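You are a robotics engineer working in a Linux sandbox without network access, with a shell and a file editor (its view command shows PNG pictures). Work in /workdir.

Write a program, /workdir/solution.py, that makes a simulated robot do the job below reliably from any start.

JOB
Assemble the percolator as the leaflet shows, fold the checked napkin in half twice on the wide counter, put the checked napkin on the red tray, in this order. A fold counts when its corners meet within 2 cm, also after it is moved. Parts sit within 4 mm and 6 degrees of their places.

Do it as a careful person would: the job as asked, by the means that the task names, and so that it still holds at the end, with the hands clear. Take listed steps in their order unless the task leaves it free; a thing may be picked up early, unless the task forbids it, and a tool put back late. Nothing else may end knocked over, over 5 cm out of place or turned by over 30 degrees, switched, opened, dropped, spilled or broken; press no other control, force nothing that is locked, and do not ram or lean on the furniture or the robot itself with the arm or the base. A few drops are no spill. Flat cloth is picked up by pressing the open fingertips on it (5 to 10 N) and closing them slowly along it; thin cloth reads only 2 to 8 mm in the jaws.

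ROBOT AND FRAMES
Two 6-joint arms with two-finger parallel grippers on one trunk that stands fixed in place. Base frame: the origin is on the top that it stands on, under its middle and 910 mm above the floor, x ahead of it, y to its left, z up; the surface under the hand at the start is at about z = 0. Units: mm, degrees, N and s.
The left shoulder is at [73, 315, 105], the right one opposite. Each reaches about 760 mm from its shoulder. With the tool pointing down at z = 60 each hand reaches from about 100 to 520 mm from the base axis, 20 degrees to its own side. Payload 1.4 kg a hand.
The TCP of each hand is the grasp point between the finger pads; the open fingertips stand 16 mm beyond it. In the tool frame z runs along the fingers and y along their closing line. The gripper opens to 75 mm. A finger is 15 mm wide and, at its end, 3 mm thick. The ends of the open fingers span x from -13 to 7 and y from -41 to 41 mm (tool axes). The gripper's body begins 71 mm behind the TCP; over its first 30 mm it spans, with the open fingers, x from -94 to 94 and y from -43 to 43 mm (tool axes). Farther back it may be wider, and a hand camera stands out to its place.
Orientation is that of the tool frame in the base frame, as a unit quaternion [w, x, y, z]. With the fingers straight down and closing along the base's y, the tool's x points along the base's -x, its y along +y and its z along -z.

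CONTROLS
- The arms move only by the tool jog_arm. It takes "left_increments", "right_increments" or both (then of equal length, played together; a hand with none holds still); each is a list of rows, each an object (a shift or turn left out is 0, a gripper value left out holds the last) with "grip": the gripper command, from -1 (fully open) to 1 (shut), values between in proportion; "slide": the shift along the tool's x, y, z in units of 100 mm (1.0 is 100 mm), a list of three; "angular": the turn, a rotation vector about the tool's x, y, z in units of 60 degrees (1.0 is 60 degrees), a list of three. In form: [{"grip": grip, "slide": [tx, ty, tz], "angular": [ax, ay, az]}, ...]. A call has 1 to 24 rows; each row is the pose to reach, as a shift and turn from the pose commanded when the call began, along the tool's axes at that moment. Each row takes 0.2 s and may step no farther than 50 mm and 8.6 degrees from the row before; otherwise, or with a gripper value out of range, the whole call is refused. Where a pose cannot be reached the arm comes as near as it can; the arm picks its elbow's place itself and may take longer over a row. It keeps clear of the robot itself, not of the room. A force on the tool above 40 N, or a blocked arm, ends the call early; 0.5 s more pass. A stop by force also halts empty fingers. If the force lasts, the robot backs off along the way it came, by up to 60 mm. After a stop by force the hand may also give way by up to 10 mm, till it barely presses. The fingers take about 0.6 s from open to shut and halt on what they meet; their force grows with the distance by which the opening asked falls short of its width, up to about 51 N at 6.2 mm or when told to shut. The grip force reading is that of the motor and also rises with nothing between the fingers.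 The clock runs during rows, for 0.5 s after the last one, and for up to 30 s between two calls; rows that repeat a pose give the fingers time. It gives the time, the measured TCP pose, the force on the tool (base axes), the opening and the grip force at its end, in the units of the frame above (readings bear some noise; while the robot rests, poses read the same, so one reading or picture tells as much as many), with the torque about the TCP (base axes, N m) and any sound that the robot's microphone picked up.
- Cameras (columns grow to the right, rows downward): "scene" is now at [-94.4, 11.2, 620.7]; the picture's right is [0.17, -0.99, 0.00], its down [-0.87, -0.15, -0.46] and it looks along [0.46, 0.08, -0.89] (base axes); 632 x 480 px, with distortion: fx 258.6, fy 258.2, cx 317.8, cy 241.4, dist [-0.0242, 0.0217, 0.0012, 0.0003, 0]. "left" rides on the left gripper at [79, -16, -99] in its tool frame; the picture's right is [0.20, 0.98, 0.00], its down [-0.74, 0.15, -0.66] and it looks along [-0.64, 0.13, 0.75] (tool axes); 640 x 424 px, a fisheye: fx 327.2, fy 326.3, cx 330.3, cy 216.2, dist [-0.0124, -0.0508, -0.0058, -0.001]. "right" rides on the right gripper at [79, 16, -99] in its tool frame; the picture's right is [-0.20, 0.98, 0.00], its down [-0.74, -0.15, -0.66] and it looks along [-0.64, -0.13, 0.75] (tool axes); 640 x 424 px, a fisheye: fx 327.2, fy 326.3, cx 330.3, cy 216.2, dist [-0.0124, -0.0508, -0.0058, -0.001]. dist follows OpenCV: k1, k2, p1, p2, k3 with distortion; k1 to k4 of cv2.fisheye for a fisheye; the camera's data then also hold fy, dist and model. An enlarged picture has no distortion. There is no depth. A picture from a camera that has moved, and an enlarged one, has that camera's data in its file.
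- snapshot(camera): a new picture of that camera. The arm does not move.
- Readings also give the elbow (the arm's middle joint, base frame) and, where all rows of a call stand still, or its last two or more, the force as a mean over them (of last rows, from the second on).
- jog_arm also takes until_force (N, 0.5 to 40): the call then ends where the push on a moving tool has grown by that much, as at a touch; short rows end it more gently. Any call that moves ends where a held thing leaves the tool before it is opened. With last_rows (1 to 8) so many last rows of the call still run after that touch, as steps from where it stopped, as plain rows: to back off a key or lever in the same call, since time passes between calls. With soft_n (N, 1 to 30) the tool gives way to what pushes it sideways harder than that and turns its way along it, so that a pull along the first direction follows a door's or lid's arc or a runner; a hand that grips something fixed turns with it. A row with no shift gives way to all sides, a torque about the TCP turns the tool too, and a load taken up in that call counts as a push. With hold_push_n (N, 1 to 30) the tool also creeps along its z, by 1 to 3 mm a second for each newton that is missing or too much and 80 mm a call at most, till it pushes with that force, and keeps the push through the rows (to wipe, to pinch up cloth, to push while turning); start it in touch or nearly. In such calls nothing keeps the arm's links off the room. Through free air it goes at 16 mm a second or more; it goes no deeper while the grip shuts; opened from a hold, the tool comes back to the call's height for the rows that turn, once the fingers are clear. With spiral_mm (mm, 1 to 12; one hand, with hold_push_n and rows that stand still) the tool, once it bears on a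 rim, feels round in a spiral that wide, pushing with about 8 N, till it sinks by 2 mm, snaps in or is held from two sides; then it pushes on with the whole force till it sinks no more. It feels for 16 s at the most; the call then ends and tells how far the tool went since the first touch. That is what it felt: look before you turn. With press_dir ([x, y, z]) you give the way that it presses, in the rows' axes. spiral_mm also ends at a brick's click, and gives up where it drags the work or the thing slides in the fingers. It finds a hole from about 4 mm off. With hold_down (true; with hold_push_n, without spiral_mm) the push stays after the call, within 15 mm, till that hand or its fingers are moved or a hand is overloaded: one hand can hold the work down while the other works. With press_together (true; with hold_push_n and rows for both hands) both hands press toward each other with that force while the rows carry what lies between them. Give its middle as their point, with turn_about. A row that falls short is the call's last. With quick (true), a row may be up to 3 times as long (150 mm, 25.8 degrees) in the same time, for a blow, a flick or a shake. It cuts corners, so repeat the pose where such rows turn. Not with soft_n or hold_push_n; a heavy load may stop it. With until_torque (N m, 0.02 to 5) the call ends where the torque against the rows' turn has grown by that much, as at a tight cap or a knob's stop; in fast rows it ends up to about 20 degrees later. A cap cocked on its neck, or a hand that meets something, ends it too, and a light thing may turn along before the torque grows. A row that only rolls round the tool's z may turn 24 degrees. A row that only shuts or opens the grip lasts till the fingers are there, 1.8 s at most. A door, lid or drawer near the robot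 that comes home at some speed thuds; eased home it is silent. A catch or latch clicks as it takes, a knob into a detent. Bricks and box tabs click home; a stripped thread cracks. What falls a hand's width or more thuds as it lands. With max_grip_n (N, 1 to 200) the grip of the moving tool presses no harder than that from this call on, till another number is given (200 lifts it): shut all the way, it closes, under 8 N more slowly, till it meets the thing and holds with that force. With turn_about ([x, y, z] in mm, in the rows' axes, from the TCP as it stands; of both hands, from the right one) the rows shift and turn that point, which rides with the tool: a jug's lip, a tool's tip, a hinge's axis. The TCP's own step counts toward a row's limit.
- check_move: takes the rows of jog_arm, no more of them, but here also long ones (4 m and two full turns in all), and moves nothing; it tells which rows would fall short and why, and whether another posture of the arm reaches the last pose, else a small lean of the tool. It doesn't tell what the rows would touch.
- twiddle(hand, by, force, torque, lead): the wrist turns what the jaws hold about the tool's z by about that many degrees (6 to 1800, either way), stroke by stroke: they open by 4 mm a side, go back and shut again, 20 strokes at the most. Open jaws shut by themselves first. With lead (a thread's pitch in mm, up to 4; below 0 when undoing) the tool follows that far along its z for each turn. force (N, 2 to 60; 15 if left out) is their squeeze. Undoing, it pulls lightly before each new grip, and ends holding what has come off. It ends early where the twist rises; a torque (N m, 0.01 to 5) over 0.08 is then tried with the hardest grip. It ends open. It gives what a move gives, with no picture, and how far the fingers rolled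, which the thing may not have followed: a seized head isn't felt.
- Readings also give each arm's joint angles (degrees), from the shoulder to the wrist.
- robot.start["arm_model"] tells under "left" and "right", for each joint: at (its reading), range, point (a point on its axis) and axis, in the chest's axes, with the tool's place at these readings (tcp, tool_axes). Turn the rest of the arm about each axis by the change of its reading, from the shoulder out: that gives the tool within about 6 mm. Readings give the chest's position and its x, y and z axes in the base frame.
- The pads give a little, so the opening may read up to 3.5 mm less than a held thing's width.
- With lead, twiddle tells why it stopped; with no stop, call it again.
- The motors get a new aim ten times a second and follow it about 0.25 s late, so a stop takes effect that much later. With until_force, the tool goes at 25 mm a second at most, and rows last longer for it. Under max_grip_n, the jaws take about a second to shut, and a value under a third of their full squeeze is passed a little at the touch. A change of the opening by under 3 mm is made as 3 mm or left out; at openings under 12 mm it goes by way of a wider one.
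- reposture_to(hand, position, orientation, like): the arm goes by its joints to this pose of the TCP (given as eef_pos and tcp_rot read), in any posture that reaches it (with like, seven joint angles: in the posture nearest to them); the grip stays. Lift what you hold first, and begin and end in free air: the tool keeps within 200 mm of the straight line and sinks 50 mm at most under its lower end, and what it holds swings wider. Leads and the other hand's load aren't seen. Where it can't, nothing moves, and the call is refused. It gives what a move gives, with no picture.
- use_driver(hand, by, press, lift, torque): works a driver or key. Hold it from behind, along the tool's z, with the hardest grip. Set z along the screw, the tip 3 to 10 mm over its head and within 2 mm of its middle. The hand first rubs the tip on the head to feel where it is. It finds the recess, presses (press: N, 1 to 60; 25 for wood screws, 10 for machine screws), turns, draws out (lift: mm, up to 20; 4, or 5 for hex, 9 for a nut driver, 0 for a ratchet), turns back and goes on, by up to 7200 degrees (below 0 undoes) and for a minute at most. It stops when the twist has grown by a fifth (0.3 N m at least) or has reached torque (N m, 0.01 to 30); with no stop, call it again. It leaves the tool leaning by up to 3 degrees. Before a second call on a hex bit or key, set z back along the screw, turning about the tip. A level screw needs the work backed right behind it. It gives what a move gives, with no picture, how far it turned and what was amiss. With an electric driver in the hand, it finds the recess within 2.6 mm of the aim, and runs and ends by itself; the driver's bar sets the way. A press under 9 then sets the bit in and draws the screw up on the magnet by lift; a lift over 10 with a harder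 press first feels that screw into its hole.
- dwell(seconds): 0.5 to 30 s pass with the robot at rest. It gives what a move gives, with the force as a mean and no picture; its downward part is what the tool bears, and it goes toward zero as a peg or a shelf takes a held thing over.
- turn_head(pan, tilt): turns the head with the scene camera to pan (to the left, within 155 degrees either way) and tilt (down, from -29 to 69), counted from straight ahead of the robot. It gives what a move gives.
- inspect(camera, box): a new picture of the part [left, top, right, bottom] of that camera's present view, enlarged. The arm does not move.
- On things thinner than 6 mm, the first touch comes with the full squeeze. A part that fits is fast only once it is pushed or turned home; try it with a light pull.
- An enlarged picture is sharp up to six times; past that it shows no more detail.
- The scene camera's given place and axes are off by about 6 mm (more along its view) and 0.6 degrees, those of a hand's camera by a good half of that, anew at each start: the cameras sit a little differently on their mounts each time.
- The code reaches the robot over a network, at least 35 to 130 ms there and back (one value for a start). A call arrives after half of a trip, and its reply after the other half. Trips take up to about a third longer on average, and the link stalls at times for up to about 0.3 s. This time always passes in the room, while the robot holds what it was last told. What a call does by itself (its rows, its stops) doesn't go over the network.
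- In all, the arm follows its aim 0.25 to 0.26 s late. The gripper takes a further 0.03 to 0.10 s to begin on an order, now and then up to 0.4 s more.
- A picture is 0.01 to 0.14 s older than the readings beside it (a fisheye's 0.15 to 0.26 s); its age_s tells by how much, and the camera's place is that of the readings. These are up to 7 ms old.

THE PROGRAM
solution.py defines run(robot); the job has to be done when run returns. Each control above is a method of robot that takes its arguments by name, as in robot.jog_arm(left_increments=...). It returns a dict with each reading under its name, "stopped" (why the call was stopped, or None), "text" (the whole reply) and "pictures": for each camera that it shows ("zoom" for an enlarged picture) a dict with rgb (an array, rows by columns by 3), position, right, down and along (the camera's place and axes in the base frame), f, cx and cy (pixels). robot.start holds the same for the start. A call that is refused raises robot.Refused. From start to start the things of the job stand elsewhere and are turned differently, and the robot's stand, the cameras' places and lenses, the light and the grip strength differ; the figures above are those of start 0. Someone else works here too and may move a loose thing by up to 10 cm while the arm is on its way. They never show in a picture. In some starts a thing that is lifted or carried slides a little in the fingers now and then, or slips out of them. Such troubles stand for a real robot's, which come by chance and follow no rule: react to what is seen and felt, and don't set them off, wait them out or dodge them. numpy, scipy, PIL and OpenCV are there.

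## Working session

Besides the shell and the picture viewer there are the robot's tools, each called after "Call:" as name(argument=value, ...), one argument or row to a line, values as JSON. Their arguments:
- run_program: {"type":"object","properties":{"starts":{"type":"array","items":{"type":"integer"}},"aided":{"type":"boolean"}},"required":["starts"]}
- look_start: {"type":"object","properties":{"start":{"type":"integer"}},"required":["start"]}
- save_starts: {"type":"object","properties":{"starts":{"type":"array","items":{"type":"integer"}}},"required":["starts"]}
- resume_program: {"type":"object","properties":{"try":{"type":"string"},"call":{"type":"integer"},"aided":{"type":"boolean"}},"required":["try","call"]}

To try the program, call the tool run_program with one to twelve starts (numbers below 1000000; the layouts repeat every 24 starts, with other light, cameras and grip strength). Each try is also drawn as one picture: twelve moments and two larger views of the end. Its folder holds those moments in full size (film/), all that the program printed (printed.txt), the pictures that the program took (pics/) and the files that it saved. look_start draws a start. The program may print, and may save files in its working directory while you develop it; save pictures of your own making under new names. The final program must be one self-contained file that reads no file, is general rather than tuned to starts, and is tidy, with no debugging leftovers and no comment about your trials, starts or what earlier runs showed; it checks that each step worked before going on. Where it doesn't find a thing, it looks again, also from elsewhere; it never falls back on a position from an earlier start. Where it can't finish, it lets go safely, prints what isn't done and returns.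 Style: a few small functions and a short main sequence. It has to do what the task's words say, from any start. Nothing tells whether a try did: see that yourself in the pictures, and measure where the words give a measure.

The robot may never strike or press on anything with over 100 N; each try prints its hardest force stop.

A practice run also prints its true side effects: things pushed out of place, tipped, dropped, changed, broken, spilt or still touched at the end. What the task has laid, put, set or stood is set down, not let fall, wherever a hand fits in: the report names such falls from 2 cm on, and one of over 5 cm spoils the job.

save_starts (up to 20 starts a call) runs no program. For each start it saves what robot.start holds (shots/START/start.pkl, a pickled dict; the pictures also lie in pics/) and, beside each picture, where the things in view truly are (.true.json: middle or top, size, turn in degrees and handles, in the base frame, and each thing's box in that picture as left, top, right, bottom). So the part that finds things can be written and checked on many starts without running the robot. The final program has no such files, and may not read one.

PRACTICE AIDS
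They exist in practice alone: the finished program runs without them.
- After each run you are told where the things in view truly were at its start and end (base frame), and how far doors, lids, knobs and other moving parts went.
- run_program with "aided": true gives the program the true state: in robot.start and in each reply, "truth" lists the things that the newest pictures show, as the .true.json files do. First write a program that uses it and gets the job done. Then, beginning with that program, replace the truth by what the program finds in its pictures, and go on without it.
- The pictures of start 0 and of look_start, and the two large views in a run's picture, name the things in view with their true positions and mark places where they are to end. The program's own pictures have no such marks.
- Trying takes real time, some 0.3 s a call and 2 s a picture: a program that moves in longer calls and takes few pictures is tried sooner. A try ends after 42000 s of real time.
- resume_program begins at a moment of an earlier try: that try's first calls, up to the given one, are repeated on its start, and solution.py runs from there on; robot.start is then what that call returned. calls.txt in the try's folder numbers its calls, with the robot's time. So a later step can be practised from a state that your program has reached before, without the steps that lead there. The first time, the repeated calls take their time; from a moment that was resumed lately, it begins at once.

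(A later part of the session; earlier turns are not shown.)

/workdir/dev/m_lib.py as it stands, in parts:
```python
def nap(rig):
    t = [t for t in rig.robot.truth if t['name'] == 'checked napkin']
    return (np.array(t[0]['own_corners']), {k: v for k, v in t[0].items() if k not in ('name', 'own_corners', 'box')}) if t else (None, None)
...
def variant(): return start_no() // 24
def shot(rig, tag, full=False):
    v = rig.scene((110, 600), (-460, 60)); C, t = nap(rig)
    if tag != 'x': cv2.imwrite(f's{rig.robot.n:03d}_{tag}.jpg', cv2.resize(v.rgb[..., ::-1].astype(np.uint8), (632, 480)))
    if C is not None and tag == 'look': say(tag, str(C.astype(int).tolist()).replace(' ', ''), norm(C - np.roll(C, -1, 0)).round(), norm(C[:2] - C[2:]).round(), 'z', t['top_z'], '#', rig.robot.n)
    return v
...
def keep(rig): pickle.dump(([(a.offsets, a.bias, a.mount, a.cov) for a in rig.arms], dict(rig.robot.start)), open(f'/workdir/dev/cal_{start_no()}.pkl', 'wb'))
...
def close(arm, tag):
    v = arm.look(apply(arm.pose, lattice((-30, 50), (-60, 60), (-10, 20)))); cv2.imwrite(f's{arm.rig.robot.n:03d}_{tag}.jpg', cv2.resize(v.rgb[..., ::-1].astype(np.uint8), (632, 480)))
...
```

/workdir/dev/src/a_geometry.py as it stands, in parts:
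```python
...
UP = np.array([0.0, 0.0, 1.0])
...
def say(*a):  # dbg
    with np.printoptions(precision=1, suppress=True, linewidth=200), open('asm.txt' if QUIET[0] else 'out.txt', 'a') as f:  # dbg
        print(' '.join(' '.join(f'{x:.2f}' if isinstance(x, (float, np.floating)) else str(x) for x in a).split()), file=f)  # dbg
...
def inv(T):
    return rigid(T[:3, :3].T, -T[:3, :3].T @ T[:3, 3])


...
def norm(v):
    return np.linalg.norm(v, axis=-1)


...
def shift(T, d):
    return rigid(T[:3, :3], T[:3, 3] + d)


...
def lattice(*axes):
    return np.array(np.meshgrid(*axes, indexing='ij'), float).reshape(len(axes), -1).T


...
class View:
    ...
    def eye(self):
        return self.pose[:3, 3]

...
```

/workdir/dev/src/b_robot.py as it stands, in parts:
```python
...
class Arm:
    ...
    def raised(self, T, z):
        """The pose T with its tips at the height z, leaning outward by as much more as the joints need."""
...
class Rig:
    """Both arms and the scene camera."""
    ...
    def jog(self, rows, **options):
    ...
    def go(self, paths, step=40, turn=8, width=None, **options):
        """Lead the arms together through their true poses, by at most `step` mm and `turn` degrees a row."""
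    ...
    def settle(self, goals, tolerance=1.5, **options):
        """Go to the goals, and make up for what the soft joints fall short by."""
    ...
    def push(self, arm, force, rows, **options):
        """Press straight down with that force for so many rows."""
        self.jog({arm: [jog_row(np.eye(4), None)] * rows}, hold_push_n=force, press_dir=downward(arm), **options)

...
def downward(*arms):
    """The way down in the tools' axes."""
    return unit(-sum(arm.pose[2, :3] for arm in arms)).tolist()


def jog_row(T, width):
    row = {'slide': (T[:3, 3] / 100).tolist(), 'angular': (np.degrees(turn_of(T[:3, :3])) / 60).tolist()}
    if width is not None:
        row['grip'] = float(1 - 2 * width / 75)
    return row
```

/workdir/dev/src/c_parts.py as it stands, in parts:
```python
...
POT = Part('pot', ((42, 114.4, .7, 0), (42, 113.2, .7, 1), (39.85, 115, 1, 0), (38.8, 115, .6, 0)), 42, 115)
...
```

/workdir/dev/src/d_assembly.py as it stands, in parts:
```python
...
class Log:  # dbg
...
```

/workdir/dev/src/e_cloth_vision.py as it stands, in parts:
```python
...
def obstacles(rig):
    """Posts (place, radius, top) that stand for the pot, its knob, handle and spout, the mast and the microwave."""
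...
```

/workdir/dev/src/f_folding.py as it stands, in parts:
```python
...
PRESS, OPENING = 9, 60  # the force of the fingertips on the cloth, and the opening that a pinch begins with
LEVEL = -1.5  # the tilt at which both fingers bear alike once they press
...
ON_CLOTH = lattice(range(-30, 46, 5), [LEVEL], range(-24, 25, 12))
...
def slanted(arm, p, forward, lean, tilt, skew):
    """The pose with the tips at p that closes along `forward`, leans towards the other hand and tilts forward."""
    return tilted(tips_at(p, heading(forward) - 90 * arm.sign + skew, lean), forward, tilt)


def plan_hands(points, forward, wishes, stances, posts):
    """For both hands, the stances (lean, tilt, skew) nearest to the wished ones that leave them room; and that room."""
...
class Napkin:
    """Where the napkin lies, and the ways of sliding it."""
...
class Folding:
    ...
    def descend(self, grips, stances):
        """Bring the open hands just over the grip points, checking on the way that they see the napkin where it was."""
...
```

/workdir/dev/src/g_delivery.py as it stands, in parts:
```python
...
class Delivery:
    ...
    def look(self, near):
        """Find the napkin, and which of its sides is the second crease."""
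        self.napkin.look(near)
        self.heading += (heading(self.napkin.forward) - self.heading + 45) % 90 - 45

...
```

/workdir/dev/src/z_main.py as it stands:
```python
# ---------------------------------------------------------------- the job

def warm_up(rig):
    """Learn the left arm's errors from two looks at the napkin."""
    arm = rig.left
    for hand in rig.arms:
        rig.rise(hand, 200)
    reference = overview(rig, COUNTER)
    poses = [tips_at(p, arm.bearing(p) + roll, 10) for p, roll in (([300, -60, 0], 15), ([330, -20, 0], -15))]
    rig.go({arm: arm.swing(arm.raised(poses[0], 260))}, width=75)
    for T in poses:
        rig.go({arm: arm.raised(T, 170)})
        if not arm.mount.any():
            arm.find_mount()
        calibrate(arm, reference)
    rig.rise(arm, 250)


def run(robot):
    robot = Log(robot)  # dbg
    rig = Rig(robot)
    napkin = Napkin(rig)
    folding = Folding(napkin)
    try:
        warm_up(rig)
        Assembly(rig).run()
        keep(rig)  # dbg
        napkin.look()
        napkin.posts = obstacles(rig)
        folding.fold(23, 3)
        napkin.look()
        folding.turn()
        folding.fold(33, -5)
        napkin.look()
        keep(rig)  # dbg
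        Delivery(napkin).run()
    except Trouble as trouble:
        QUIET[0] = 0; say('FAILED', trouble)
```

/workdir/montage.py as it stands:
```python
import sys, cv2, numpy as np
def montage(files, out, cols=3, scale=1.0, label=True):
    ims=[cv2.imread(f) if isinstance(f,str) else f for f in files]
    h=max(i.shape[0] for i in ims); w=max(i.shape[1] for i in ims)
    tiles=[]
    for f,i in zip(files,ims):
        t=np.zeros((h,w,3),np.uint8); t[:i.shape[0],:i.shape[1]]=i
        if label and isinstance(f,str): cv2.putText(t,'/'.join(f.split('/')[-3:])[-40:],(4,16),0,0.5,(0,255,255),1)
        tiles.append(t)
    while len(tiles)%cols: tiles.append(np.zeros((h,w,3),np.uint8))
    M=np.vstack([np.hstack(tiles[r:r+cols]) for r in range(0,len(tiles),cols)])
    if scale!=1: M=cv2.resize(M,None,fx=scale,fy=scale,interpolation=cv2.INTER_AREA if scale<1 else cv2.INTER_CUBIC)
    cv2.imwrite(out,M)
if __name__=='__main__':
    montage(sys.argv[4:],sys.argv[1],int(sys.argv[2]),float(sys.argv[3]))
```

Call:
run_program(
  starts=[2,4,9,12],
  aided=true,
)

```text
start 2: the program ran to its end; ended at 304 s after 247 calls; force stops 0; side effects: none; picture: runs/048_start2/film.png
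truly, at the start (base frame, mm): percolator middle [431.0, 58.0, 58.0], turned 157.0 degrees; pump stem middle [255.0, 235.0, 56.0], turned 179.0 degrees; coil spring middle [320.0, 289.0, 12.0], turned 179.0 degrees; coffee strainer middle [381.0, 226.0, 22.0], turned 179.0 degrees; spreader disc middle [383.0, 358.0, 10.0], turned 179.0 degrees; percolator lid middle [259.0, 353.0, 24.0], turned 179.0 degrees; checked napkin middle [412.0, -269.0, 0.0], its own corners [[240.0, -87.0, 1.0], [234.0, -430.0, 1.0], [575.0, -442.0, 1.0], [582.0, -100.0, 1.0]], 100% lying open; wide counter top [400.0, 20.0, 0.0], turned -90.0 degrees; red tray top [316.0, 294.0, 4.0], turned 179.0 degrees; red tray middle [316.0, 294.0, 6.0], turned 179.0 degrees; microwave door middle [481.0, -543.0, 144.0], turned to 0.0 degrees (shut 0.0, open 100.0); microwave time dial middle [236.0, -518.0, 149.0], turned to 0.0 degrees (shut 0.0, open 330.0); microwave stop button middle [258.0, -527.0, 47.0], slid to -0.0 (shut 0.0, open 2.0); microwave start button middle [214.0, -527.0, 47.0], slid to -0.0 (shut 0.0, open 2.0); percolator leaflet middle [741.0, 104.0, 133.0], turned -89.0 degrees; splint basket middle [630.0, 630.0, 43.0], turned -180.0 degrees
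truly, at the end (base frame, mm): percolator middle [432.0, 57.0, 58.0], turned 157.0 degrees; percolator lid middle [423.0, 61.0, 129.0], turned 102.0 degrees; checked napkin middle [320.0, -244.0, 5.0], its own corners [[154.0, -152.0, 1.0], [483.0, -224.0, 1.0], [491.0, -173.0, 1.0], [209.0, -140.0, 1.0]], 49% lying open; wide counter top [400.0, 20.0, 0.0], turned -90.0 degrees; microwave stop button middle [258.0, -527.0, 47.0], slid to -0.0 (shut 0.0, open 2.0); microwave start button middle [214.0, -527.0, 47.0], slid to -0.0 (shut 0.0, open 2.0); microwave door middle [481.0, -543.0, 144.0], turned to 0.0 degrees (shut 0.0, open 100.0); toaster cancel button middle [-10.0, -545.0, 38.0], slid to -0.0 (shut 0.0, open 2.0); toaster browning dial middle [-70.0, -542.0, 38.0], turned to 100.0 degrees (shut 0.0, open 250.0)
truly, parts that move: microwave door turns from 0 (shut) to 100 (open) degrees: 0 at the start, 0 to 0 on the way, 0 at the end; microwave time dial turns from 0 (shut) to 330 (open) degrees: 0 at the start, 0 to 0 on the way, 0 at the end; microwave stop button slides from 0 (shut) to 2 (open) mm: -0 at the start, -0 to -0 on the way, -0 at the end; microwave start button slides from 0 (shut) to 2 (open) mm: -0 at the start, -0 to -0 on the way, -0 at the end; microwave turntable turns from 0 (shut) to 90 (open) degrees: 0 at the start, 0 to 0 on the way, 0 at the end; toaster cancel button slides from 0 (shut) to 2 (open) mm: -0 at the start, -0 to -0 on the way, -0 at the end; toaster browning dial turns from 0 (shut) to 250 (open) degrees: 100 at the start, 100 to 100 on the way, 100 at the end

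start 4: the program ran to its end; ended at 153 s after 126 calls; force stops 0; side effects: none; picture: runs/048_start4/film.png
truly, at the start (base frame, mm): percolator middle [410.0, 139.0, 58.0], turned -155.0 degrees; pump stem middle [406.0, 322.0, 56.0], turned -88.0 degrees; coil spring middle [348.0, 385.0, 12.0], turned -88.0 degrees; coffee strainer middle [408.0, 449.0, 22.0], turned -88.0 degrees; spreader disc middle [276.0, 445.0, 10.0], turned -88.0 degrees; percolator lid middle [288.0, 321.0, 24.0], turned -88.0 degrees; checked napkin middle [375.0, -202.0, 0.0], its own corners [[186.0, -38.0, 1.0], [214.0, -380.0, 1.0], [555.0, -359.0, 1.0], [527.0, -17.0, 1.0]], 100% lying open; wide counter top [400.0, 20.0, 0.0], turned -90.0 degrees; red tray top [344.0, 381.0, 4.0], turned -88.0 degrees; red tray middle [344.0, 381.0, 6.0], turned -88.0 degrees; microwave door middle [481.0, -543.0, 144.0], turned to 0.0 degrees (shut 0.0, open 100.0); orange t-shirt middle [195.0, 744.0, 2.0], its own corners (two of the hem, then the upper outer ends) [[362.0, 975.0, 2.0], [29.0, 975.0, 2.0], [-57.0, 629.0, 3.0], [447.0, 629.0, 3.0]], the middle of its top edge [195.0, 541.0, 2.0], 100% lying open; microwave time dial middle [236.0, -518.0, 149.0], turned to 0.0 degrees (shut 0.0, open 330.0); microwave stop button middle [258.0, -527.0, 47.0], slid to -0.0 (shut 0.0, open 2.0); microwave start button middle [214.0, -527.0, 47.0], slid to -0.0 (shut 0.0, open 2.0); microwave turntable middle [472.0, -713.0, 49.0], turned to 0.0 degrees (shut 0.0, open 90.0)
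truly, at the end (base frame, mm): percolator middle [409.0, 140.0, 58.0], turned -157.0 degrees; pump stem middle [400.0, 137.0, 56.0], turned -121.0 degrees; coffee strainer middle [418.0, 309.0, 33.0], turned -176.0 degrees; spreader disc middle [281.0, 439.0, 10.0], turned -89.0 degrees; percolator lid middle [291.0, 315.0, 24.0], turned -89.0 degrees; checked napkin middle [375.0, -202.0, 0.0], its own corners [[186.0, -38.0, 1.0], [214.0, -380.0, 1.0], [555.0, -359.0, 1.0], [527.0, -17.0, 1.0]], 100% lying open; wide counter top [400.0, 20.0, 0.0], turned -90.0 degrees; red tray top [348.0, 374.0, 4.0], turned -89.0 degrees; red tray middle [348.0, 374.0, 6.0], turned -89.0 degrees; percolator leaflet middle [671.0, 206.0, 133.0], turned -95.0 degrees; microwave time dial middle [236.0, -518.0, 149.0], turned to 0.0 degrees (shut 0.0, open 330.0); microwave door middle [481.0, -543.0, 144.0], turned to 0.0 degrees (shut 0.0, open 100.0); microwave stop button middle [258.0, -527.0, 47.0], slid to -0.0 (shut 0.0, open 2.0); splint basket middle [630.0, 630.0, 43.0], turned -180.0 degrees; microwave start button middle [214.0, -527.0, 47.0], slid to -0.0 (shut 0.0, open 2.0)
truly, parts that move: microwave door turns from 0 (shut) to 100 (open) degrees: 0 at the start, 0 to 0 on the way, 0 at the end; microwave time dial turns from 0 (shut) to 330 (open) degrees: 0 at the start, 0 to 0 on the way, 0 at the end; microwave stop button slides from 0 (shut) to 2 (open) mm: -0 at the start, -0 to -0 on the way, -0 at the end; microwave start button slides from 0 (shut) to 2 (open) mm: -0 at the start, -0 to -0 on the way, -0 at the end; microwave turntable turns from 0 (shut) to 90 (open) degrees: 0 at the start, 0 to 0 on the way, 0 at the end
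Trying again: stopped in row 12 (left hand): the held thing left the tool; the commanded pose is now the measured one
Trying again: the strainer is not where it was seen
Trying again: the strainer is not where it was seen
Trying again: the strainer is not where it was seen
Trying again: the strainer is not where it was seen

start 9: the program ran to its end; ended at 333 s after 246 calls; force stops 0; side effects: none; picture: runs/048_start9/film.png
truly, at the start (base frame, mm): percolator middle [412.0, 113.0, 58.0], turned 174.0 degrees; pump stem middle [229.0, 399.0, 56.0], turned 104.0 degrees; coil spring middle [299.0, 351.0, 12.0], turned 104.0 degrees; coffee strainer middle [253.0, 276.0, 22.0], turned 104.0 degrees; spreader disc middle [381.0, 307.0, 10.0], turned 104.0 degrees; percolator lid middle [344.0, 426.0, 24.0], turned 104.0 degrees; checked napkin middle [390.0, -178.0, 0.0], its own corners [[193.0, -23.0, 1.0], [237.0, -364.0, 1.0], [577.0, -326.0, 1.0], [533.0, 14.0, 1.0]], 100% lying open; wide counter top [400.0, 70.0, 0.0], turned -90.0 degrees; red tray top [301.0, 355.0, 4.0], turned 104.0 degrees; microwave door middle [481.0, -493.0, 144.0], turned to 0.0 degrees (shut 0.0, open 100.0); red tray middle [301.0, 355.0, 6.0], turned 104.0 degrees; microwave time dial middle [236.0, -468.0, 149.0], turned to 0.0 degrees (shut 0.0, open 330.0); microwave stop button middle [258.0, -477.0, 47.0], slid to -0.0 (shut 0.0, open 2.0); microwave start button middle [214.0, -477.0, 47.0], slid to -0.0 (shut 0.0, open 2.0); orange t-shirt middle [195.0, 794.0, 2.0], its own corners (two of the hem, then the upper outer ends) [[362.0, 1025.0, 2.0], [29.0, 1025.0, 2.0], [-57.0, 679.0, 3.0], [447.0, 679.0, 3.0]], the middle of its top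 edge [195.0, 591.0, 2.0], 100% lying open; microwave turntable middle [472.0, -663.0, 49.0], turned to 0.0 degrees (shut 0.0, open 90.0)
truly, at the end (base frame, mm): percolator middle [409.0, 113.0, 58.0], turned 178.0 degrees; percolator lid middle [399.0, 114.0, 129.0], turned 52.0 degrees; checked napkin middle [330.0, -206.0, 3.0], its own corners [[259.0, -15.0, 1.0], [494.0, -265.0, 1.0], [500.0, -300.0, 1.0], [286.0, -36.0, 2.0]], 52% lying open; wide counter top [400.0, 70.0, 0.0], turned -90.0 degrees; red tray top [301.0, 355.0, 4.0], turned 104.0 degrees; microwave time dial middle [236.0, -468.0, 149.0], turned to 0.0 degrees (shut 0.0, open 330.0); microwave door middle [481.0, -493.0, 144.0], turned to 0.0 degrees (shut 0.0, open 100.0); red tray middle [301.0, 355.0, 6.0], turned 104.0 degrees; microwave stop button middle [258.0, -477.0, 47.0], slid to -0.0 (shut 0.0, open 2.0); microwave start button middle [214.0, -477.0, 47.0], slid to -0.0 (shut 0.0, open 2.0); glass dish middle [425.0, -678.0, 296.0], turned 180.0 degrees
truly, parts that move: microwave door turns from 0 (shut) to 100 (open) degrees: 0 at the start, 0 to 0 on the way, 0 at the end; microwave time dial turns from 0 (shut) to 330 (open) degrees: 0 at the start, 0 to 0 on the way, 0 at the end; microwave stop button slides from 0 (shut) to 2 (open) mm: -0 at the start, -0 to -0 on the way, -0 at the end; microwave start button slides from 0 (shut) to 2 (open) mm: -0 at the start, -0 to -0 on the way, -0 at the end; microwave turntable turns from 0 (shut) to 90 (open) degrees: 0 at the start, 0 to 0 on the way, 0 at the end; toaster cancel button slides from 0 (shut) to 2 (open) mm: -0 at the start, -0 to -0 on the way, -0 at the end; toaster browning dial turns from 0 (shut) to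 250 (open) degrees: 100 at the start, 100 to 100 on the way, 100 at the end

start 12: the program ran to its end; ended at 384 s after 271 calls; force stops 0; side effects: none; picture: runs/048_start12/film.png
truly, at the start (base frame, mm): percolator middle [433.0, 56.0, 58.0], turned -111.0 degrees; pump stem middle [369.0, 349.0, 56.0], turned -7.0 degrees; coil spring middle [298.0, 301.0, 12.0], turned -7.0 degrees; coffee strainer middle [244.0, 371.0, 22.0], turned -7.0 degrees; spreader disc middle [228.0, 240.0, 10.0], turned -7.0 degrees; percolator lid middle [352.0, 232.0, 24.0], turned -7.0 degrees; checked napkin middle [359.0, -247.0, 0.0], its own corners [[177.0, -76.0, 1.0], [191.0, -419.0, 1.0], [532.0, -411.0, 1.0], [518.0, -68.0, 1.0]], 100% lying open; wide counter top [400.0, -30.0, 0.0], turned -90.0 degrees; red tray top [302.0, 297.0, 4.0], turned -7.0 degrees; red tray middle [302.0, 297.0, 6.0], turned -7.0 degrees; microwave door middle [481.0, -593.0, 144.0], turned to 0.0 degrees (shut 0.0, open 100.0); microwave time dial middle [236.0, -568.0, 149.0], turned to 0.0 degrees (shut 0.0, open 330.0); microwave stop button middle [258.0, -577.0, 47.0], slid to -0.0 (shut 0.0, open 2.0); microwave start button middle [214.0, -577.0, 47.0], slid to -0.0 (shut 0.0, open 2.0); splint basket middle [630.0, 580.0, 43.0], turned -180.0 degrees; percolator leaflet middle [723.0, 89.0, 133.0], turned -81.0 degrees
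truly, at the end (base frame, mm): percolator middle [433.0, 56.0, 58.0], turned -111.0 degrees; percolator lid middle [430.0, 47.0, 129.0], turned -28.0 degrees; checked napkin middle [329.0, -266.0, 3.0], its own corners [[159.0, -200.0, 1.0], [491.0, -211.0, 1.0], [504.0, -215.0, 1.0], [174.0, -180.0, 4.0]], 48% lying open; wide counter top [400.0, -30.0, 0.0], turned -90.0 degrees; red tray top [302.0, 297.0, 4.0], turned -7.0 degrees; microwave stop button middle [258.0, -577.0, 47.0], slid to -0.0 (shut 0.0, open 2.0); microwave door middle [481.0, -593.0, 144.0], turned to 0.0 degrees (shut 0.0, open 100.0); toaster cancel button middle [-10.0, -595.0, 38.0], slid to -0.0 (shut 0.0, open 2.0)
truly, parts that move: microwave door turns from 0 (shut) to 100 (open) degrees: 0 at the start, 0 to 0 on the way, 0 at the end; microwave time dial turns from 0 (shut) to 330 (open) degrees: 0 at the start, 0 to 0 on the way, 0 at the end; microwave stop button slides from 0 (shut) to 2 (open) mm: -0 at the start, -0 to -0 on the way, -0 at the end; microwave start button slides from 0 (shut) to 2 (open) mm: -0 at the start, -0 to -0 on the way, -0 at the end; microwave turntable turns from 0 (shut) to 90 (open) degrees: 0 at the start, 0 to 0 on the way, 0 at the end; toaster cancel button slides from 0 (shut) to 2 (open) mm: -0 at the start, -0 to -0 on the way, -0 at the end; toaster browning dial turns from 0 (shut) to 250 (open) degrees: 100 at the start, 100 to 100 on the way, 100 at the end; toaster lever slides from 0 (shut) to 76 (open) mm: -0 at the start, -0 to -0 on the way, -0 at the end
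Trying again: the pot is not where it was seen
```

```bash
cd /workdir && for s in 2 9 12; do echo == $s; cut -c1-170 runs/048_start$s/out.txt | grep -v '^mount'; grep -E '^(rim|entry|lid [0-9])' runs/048_start$s/asm.txt | tail -6 | tr '\n' ';'; done; python3 montage.py pics/m.png 5 0.48 $(ls runs/048_start{2,9,12}/s[12]*.jpg | grep -v _p.jpg)
```

```text
== 2
ASM [1.7 0.3 4. 0. ] [ 2.7 0.3 48. 0. ] [ 2.7 0.3 64. 0. ] [ 2.7 -0.7 100. 0. ] [ -0.3 0.3 109. 0. ] 203.40
look [ 414. -266.] -2 [343. 340.] gaps z 3 # 191
stances [20. -1.5 24. ] [-25. -1.5 0. ] 13.02
pinch 2.00 8.60
feed [ 52. 43. -30. -2.]
look [ 337. -212.] -5 [148. 329.] gaps 58 47 [[47,4],[15,-56]] z 32 # 219
turn 95.38 [-16.6 -29.8 0. ]
approach right [ 336.6 -211.8] 300 0 96.07
look [ 325. -242.] 31 [149. 322.] gaps 58 51 [[51,-1],[21,-54]] z 33 # 230
turn 58.82 [-5.4 0.6 0. ]
approach right [ 325.4 -242.3] 300 0 93.42
look [ 318. -239.] -7 [320. 149.] gaps 56 52 [[2,52],[53,19]] z 33 # 241
turn 6.89 [ 2.5 -2.3 0. ]
stances [30. -1.5 0. ] [30. -1.5 0. ] 31.11
cal l [ 5. -1. 1. 1. -0. 0.] 0.56 0.92
FAILED the napkin is not where it was seen
entry (0, 0) [ 3.3 0.3 100. ];rim [ 12.3 -7.4 114.7];entry (0, 0) [ 0.6 -0.2 109.9];lid 12 [ 1.3 -0. 108.3] False;lid 20 [ 2.3 -0.8 106.4] False;lid 28 [ 3.5 -1.3 104.4] True;== 9
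ASM [-1.5 -1.3 4. 0. ] [-2.5 -0.3 48. 0. ] [-1.5 -0.3 64. 0. ] [ -1.5 -0.3 100. 0. ] [ -0.5 0.7 109. 0. ] 183.80
look [ 382. -173.] 6 [342. 342.] gaps z 3 # 161
stances [ 0. -1.5 12. ] [-5. -1.5 0. ] 10.14
pinch 2.00 1.80
feed [ 27. 29. -31. -27.]
look [ 337. -178.] 6 [131. 358.] gaps 33 35 [[-20,-29],[5,-33]] z 31 # 189
turn 84.36 [-16.8 -11. 0. ]
approach right [ 336.8 -177.6] 285 0 94.94
look [ 342. -205.] 28 [133. 359.] gaps 32 35 [[-21,-29],[5,-32]] z 32 # 200
turn 62.46 [-22.1 16.2 0. ]
approach right [ 342.1 -204.7] 285 0 115.51
look [ 339. -208.] 29 [132. 357.] gaps 33 35 [[-21,-29],[5,-32]] z 31 # 211
turn 60.84 [-19.3 19.6 0. ]
approach right [ 339.3 -208.1] 285 0 117.53
look [ 337. -210.] 30 [134. 356.] gaps 34 35 [[-21,-28],[5,-34]] z 33 # 224
turn 59.76 [-17. 21.4 0. ]
approach right [ 337. -209.9] 285 0 118.91
look [ 332. -208.] 39 [136. 358.] gaps 35 36 [[-23,-28],[4,-34]] z 32 # 235
turn 51.14 [-12.1 19.1 0. ]
approach right [ 332.1 -207.7] 285 0 130.68
look [ 327. -205.] 46 [139. 355.] gaps 34 36 [[-21,-29],[4,-34]] z 31 # 246
FAILED the napkin does not turn
entry (0, 0) [-1.7 -3.7 95.5];entry (0, 0) [ -0.9 -2.9 100. ];rim [ 12.7 -7.8 115.7];entry (0, 0) [ 0.6 -0.4 110.4];lid 12 [ 1.4 -1.6 109.4] False;lid 20 [ 2. -2.3 107.3] True;== 12
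ASM [ 0.4 -2.1 4. 0. ] [-0.6 -3.1 48. 0. ] [ 0.4 -3.1 64. 0. ] [ 0.4 -3.1 100. 0. ] [ 0.4 -0.1 109. 0. ] 225.60
look [ 344. -233.] 2 [332. 335.] gaps z 3 # 187
stances [ 5. -1.5 0. ] [ 0. -1.5 0. ] 15.53
NOTE None ['left hand out of reach, approached as far as the arm can: row 1 (row 1: joint 4 at its end (1 is at the shoulder); short by 13.0 mm and 2.0 degrees)']
pinch 0.00 1.90
pinch 2.20 1.90
feed [ 14. 33. -13. -26.]
look [ 350. -268.] 0 [158. 326.] gaps 28 18 [[-4,-18],[26,-11]] z 19 # 221
turn 90.09 [-29.6 5.7 0. ]
approach right [ 349.6 -267.6] 285 0 80.55
look [ 342. -277.] 28 [162. 320.] gaps 28 21 [[-5,-20],[26,-10]] z 23 # 232
turn 62.21 [-21.6 15.4 0. ]
approach right [ 341.6 -277.3] 285 0 89.39
look [ 330. -285.] 40 [159. 313.] gaps 27 20 [[-6,-19],[24,-12]] z 29 # 243
turn 49.50 [-9.8 23.1 0. ]
approach right [ 329.8 -285. ] 285 0 102.63
look [ 319. -264.] -16 [306. 158.] gaps 25 13 [[13,-2],[12,21]] z 31 # 254
turn 16.35 [1.5 1.6 0. ]
approach right [ 318.5 -263.5] 90 0 142.55
look [ 320. -269.] -6 [302. 159.] gaps 25 14 [[13,-3],[13,21]] z 34 # 265
turn 5.53 [-0.4 7.4 0. ]
stances [30. -1.5 0. ] [30. -1.5 0. ] 29.98
cal l [1. 2. 3. 1. 0. 1.] 0.52 0.94
FAILED the napkin is not where it was seen
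rim [ 11.2 -9. 120.8];rim [ 10.7 -9.6 117.8];entry (0, 0) [ 1. -0.9 109.7];lid 12 [ 0.7 -2. 108.6] False;lid 20 [ 2.1 -2.6 107.2] False;lid 28 [ 1.8 -4.3 105. ] True;
```

View /workdir/pics/m.png

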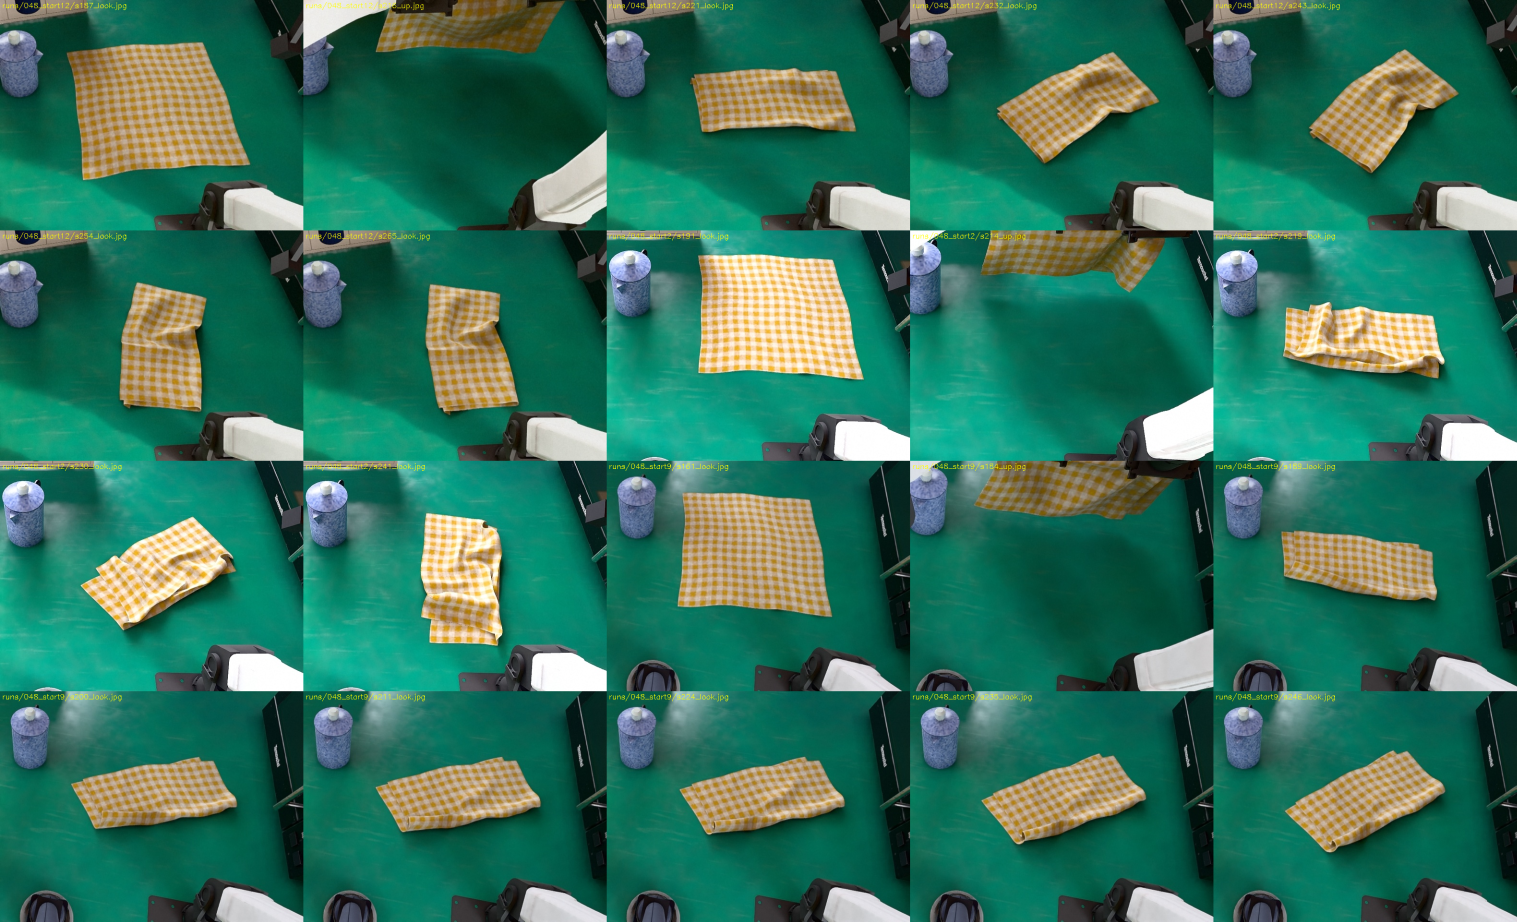

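```bash
cd /workdir && ls -t dev/*.py dev/*.md dev/*.txt 2>/dev/null | tr '\n' ' '; echo; for n in 025 026 027 028 029 030 031 032 033 034 035 036 037 038; do for d in runs/${n}_*; do echo "$d $(grep -m3 -E '^(look|fold)' $d/out.txt 2>/dev/null | tail -2 | cut -c1-130 | tr '\n' '|')"; done; done | cut -c1-250 | head -50
```

```text
dev/ed.py dev/build.py dev/m_lib.py dev/m_c2.py dev/m_f1.py dev/m_c1.py dev/m_f2.py dev/m_p1.py dev/t5.py dev/t4.py dev/t3.py dev/t2.py dev/t1.py dev/m_t.py dev/off.py dev/layouts.py dev/m_asm.py dev/tune2.py dev/tune.py dev/errs.py dev/asm.py dev/rings.py dev/lib.py dev/t7.py dev/t6.py dev/parts.py dev/fing.py dev/reg.py dev/rig.py dev/calls.py dev/pnp2.py dev/play.py dev/pnp.py dev/dims.py dev/cam.py dev/ov.py dev/kin.py dev/base.py 
runs/025_start4 fold1 [[363, -16, 1], [417, -353, 1], [424, -371, 1], [410, -93, 1]] [341. 19. 278. 90.] 49.80 49.80 {'centre': [322.0, -208.0, 4.|
runs/026_start4 
runs/027_start28 fold1 [[360, -26, 1], [388, -369, 1], [426, -372, 1], [370, -37, 1]] [344. 38. 340. 15.] 18.00 17.80 {'centre': [315.0, -210.0, 2.|
runs/027_start4 fold1 [[344, -21, 1], [388, -362, 1], [430, -360, 1], [347, -32, 1]] [344. 42. 338. 11.] 17.90 17.80 {'centre': [308.0, -206.0, 2.|
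runs/027_start52 fold1 [[222, -207, 1], [393, -356, 5], [390, -462, 1], [522, -148, 1]] [227. 106. 341. 306.] 18.00 18.00 {'centre': [362.0, -274.0|
runs/028_start4 
runs/029_start0 look [[429,-9,1],[431,-353,1],[433,-358,2],[428,-15,2]] [344. 5. 343. 6.] [349. 338.] z 17.00 # 33|look [[196,-49,1],[502,-200,1],[507,-202,2],[201,-52,2]] [341. 5. 341. 6.] [347. 335.] z 17.00 # 43|
runs/029_start19 look [[445,13,1],[430,-330,1],[433,-321,2],[410,22,1]] [343. 10. 344. 36.] [334. 353.] z 16.00 # 32|look [[171,-37,1],[502,-122,1],[492,-117,2],[155,-70,1]] [342. 11. 340. 37.] [331. 351.] z 16.00 # 42|
runs/029_start4 look [[416,-16,1],[432,-356,1],[434,-364,2],[416,-20,2]] [340. 8. 344. 4.] [348. 336.] z 17.00 # 33|look [[262,-2,1],[505,-238,1],[511,-242,2],[265,-6,2]] [339. 7. 341. 5.] [346. 334.] z 17.00 # 45|
runs/030_start0 look [[238,-36,1],[255,-379,1],[597,-368,1],[579,-26,1]] [343. 342. 342. 341.] [489. 479.] z 3.00 # 5|
runs/030_start19 look [[409,-10,1],[424,-352,1],[417,-358,1],[412,-16,2]] [342. 9. 342. 7.] [348. 336.] z 16.00 # 33|look [[198,-47,1],[503,-195,1],[506,-203,2],[205,-48,2]] [339. 9. 339. 7.] [345. 332.] z 17.00 # 42|
runs/030_start4 look [[422,-24,1],[425,-368,1],[432,-369,2],[414,-26,2]] [344. 7. 343. 8.] [345. 342.] z 17.00 # 33|look [[172,-71,1],[497,-166,1],[500,-159,2],[172,-79,2]] [339. 8. 338. 8.] [340. 336.] z 17.00 # 43|
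runs/031_start0 look [[269,-46,1],[285,-389,1],[581,-369,1],[556,-26,1]] [343. 297. 344. 288.] [449. 453.] z 18.00 # 14|look [[252,-48,1],[265,-391,1],[595,-349,1],[534,-12,1]] [343. 333. 342. 284.] [456. 465.] z 21.00 # 16|
runs/032_start4 look [[144,-105,1],[480,-136,1],[482,-130,2],[145,-113,2]] [337. 6. 337. 8.] [339. 336.] z 17.00 # 3|look [[419,-110,1],[399,-125,3],[394,-113,3],[414,-123,1]] [25. 13. 22. 14.] [25. 15.] z 29.00 # 31|
runs/033_start4 look [[144,-105,1],[480,-136,1],[482,-130,2],[145,-113,2]] [337. 6. 337. 8.] [339. 336.] z 17.00 # 3|look [[417,-139,1],[414,-110,1],[387,-96,1],[406,-166,1]] [29. 30. 73. 29.] [52. 57.] z 44.00 # 31|
runs/034_start19 look [[152,-101,1],[491,-119,1],[497,-124,2],[159,-100,2]] [339. 8. 339. 7.] [346. 333.] z 17.00 # 3|look [[298,-87,1],[335,-122,1],[350,-116,1],[317,-89,2]] [51. 16. 43. 19.] [60. 38.] z 54.00 # 31|
runs/035_start4 look [[415,-158,1],[404,-176,3],[396,-164,4],[417,-182,1]] [21. 14. 28. 24.] [20. 14.] z 29.00 # 18|look [[453,-164,1],[391,-181,3],[373,-164,1],[399,-169,1]] [64. 25. 26. 54.] [80. 15.] z 37.00 # 34|
runs/036_start4 look [[419,-110,1],[399,-125,3],[394,-113,3],[414,-123,1]] [25. 13. 22. 14.] [25. 15.] z 29.00 # 3|
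runs/037_start0 look [[414,3,1],[431,-338,1],[434,-358,1],[419,-18,1]] [341. 20. 340. 22.] [362. 320.] z 20.00 # 33|look [[541,-200,1],[216,-308,1],[197,-314,1],[508,-233,1]] [342. 20. 321. 47.] [362. 301.] z 26.00 # 42|
runs/037_start29 look [[428,-31,1],[405,-371,1],[398,-376,2],[421,-39,2]] [341. 9. 338. 11.] [346. 332.] z 16.00 # 33|look [[511,-265,1],[169,-296,1],[164,-289,1],[502,-261,2]] [343. 9. 339. 10.] [348. 335.] z 17.00 # 42|
runs/037_start57 look [[398,2,1],[420,-341,1],[417,-348,2],[391,-6,2]] [344. 8. 343. 11.] [351. 336.] z 25.00 # 33|look [[509,-105,1],[271,-354,1],[263,-356,2],[500,-110,2]] [344. 8. 342. 10.] [351. 335.] z 25.00 # 42|
runs/037_start88 look [[441,-98,1],[440,-441,1],[420,-454,1],[412,-129,1]] [343. 24. 325. 42.] [357. 313.] z 28.00 # 33|look [[540,-317,1],[210,-410,1],[196,-392,1],[492,-317,2]] [343. 23. 305. 48.] [352. 297.] z 30.00 # 44|
runs/038_start4 look [[419,-110,1],[399,-125,3],[394,-113,3],[414,-123,1]] [25. 13. 22. 14.] [25. 15.] z 29.00 # 3|
```

```bash
cd /workdir && cp -r dev/src dev/src_ctx7a && cat dev/build.py && cat > dev/m_k1.py <<'E'
IN_AIR = lattice(range(-30, 51, 10), range(-45, 51, 15), [0])
class Corner(Folding):
    def roll(self, arms, way, opening):
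        widths = (opening, opening, *range(opening - 4, 12, -4), 0, 0, 0)
        rows = {arm: [jog_row(inv(arm.pose) @ shift(arm.pose, way * (opening - max(w, 8)) / 2), w) for w in widths] for arm in arms}
        try:
            self.rig.jog(rows, hold_push_n=PRESS, press_dir=downward(*arms))
        except Trouble:
            self.rig.jog({arm: [jog_row(np.eye(4), 0)] * 3 for arm in arms})
    def fold(self, sign, A, B, opening, extra=0, pull=True):
        global OPENING
        OPENING = opening
        rig, napkin = self.rig, self.napkin
        nl, nr, fr, fl = napkin.corners; forward = napkin.forward; way = forward * sign; left = np.cross(UP, forward)
        src, dst = ((nl, nr), (fl, fr))[::sign]
        pins = {arm: c + way * A - left * arm.sign * B for arm, c in zip(rig.arms, src)}
        ends = {arm: c - way * (A - extra) - left * arm.sign * B for arm, c in zip(rig.arms, dst)}
        grips = {arm: p - way * opening / 2 for arm, p in pins.items()}
        stances, room = plan_hands(grips, forward, dict.fromkeys(grips, (0, LEVEL, 0)), ON_CLOTH, napkin.posts)
        say('stances', *stances.values(), room)
        low = self.descend(grips, stances)
        for arm in grips: rig.push(arm, PRESS, 5, hold_down=True)
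        self.roll(list(grips), way, opening)
        [close(a, 'p') for a in grips]; shot(rig, 'x'); say('pinch', *[a.width for a in grips], 'feed', ((nap(rig)[0] - napkin.C) @ way).round(), 'tip', *[(a.tip - pins[a]) @ way for a in grips])
        half = np.mean([norm(ends[a] - pins[a]) for a in grips]) / 2
        paths = {arm: [] for arm in grips}
        for s, z, tilt in ((.1, .25, 0), (.5, .55, 0), (1, .85, 0), (1.4, .72, -20), (1.75, .45, -35), (1.95, .22, -45), (2, .1, -45)):
            points = {arm: pins[arm] + (ends[arm] - pins[arm]) * s / 2 + UP * z * half for arm in grips}
            stances, room = plan_hands(points, forward, {arm: (stances[arm][0], tilt * sign, 0) for arm in grips}, IN_AIR, napkin.posts)
            for arm in grips: paths[arm].append(slanted(arm, points[arm], forward, *stances[arm]))
        say('land', *stances.values(), room)
        rig.go({a: p[:3] for a, p in paths.items()}, step=15); shot(rig, 'up')
        rig.go({a: p[3:] for a, p in paths.items()}, step=15); rig.settle({a: p[-1] for a, p in paths.items()}, 3); [close(a, 'q') for a in grips]
        shot(rig, 'x'); say('held', ((nap(rig)[0] - napkin.C) @ way).round(), nap(rig)[0][:, 2])
        rig.go({a: [shift(p[-1], way * 8), shift(p[-1], way * 16 + UP * 3)] for a, p in paths.items()}, width=40, step=5)
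        rig.go({a: [a.raised(shift(p[-1], way * 30), 50), a.raised(shift(p[-1], way * 30), 160)] for a, p in paths.items()}, step=15)

def setup(robot):
    global LID
    rig = Rig(Log(robot)); warm_up(rig); napkin = Napkin(rig); napkin.look()
    LID, keepit = POT, LID; napkin.posts = obstacles(rig); LID = keepit
    return rig, napkin
def run(robot):
    rig, napkin = setup(robot)
    try:
        Corner(napkin).fold(*[(1, 58, 25, 50), (-1, 58, 25, 50), (1, 68, 25, 60), (-1, 48, 25, 40)][variant()])
        napkin.look(); keep(rig)
    except Trouble as t: say('FAILED', t)
E
python3 dev/build.py dev/m_k1.py
```

```text
import sys,glob,re
final='--final' in sys.argv; extra=[a for a in sys.argv[1:] if a.endswith('.py')]
files=sorted(glob.glob('/workdir/dev/src/[a-y]_*.py'))+([] if final else ['/workdir/dev/m_lib.py'])+(extra or ['/workdir/dev/src/z_main.py'])
s=''.join(open(f).read() for f in files)
if final: s=''.join(l for l in s.splitlines(True) if not l.rstrip().endswith('# dbg'))
open('/workdir/solution.py','w').write(s); compile(s,'solution.py','exec'); print(len(s.splitlines()),'lines')
1360 lines
```

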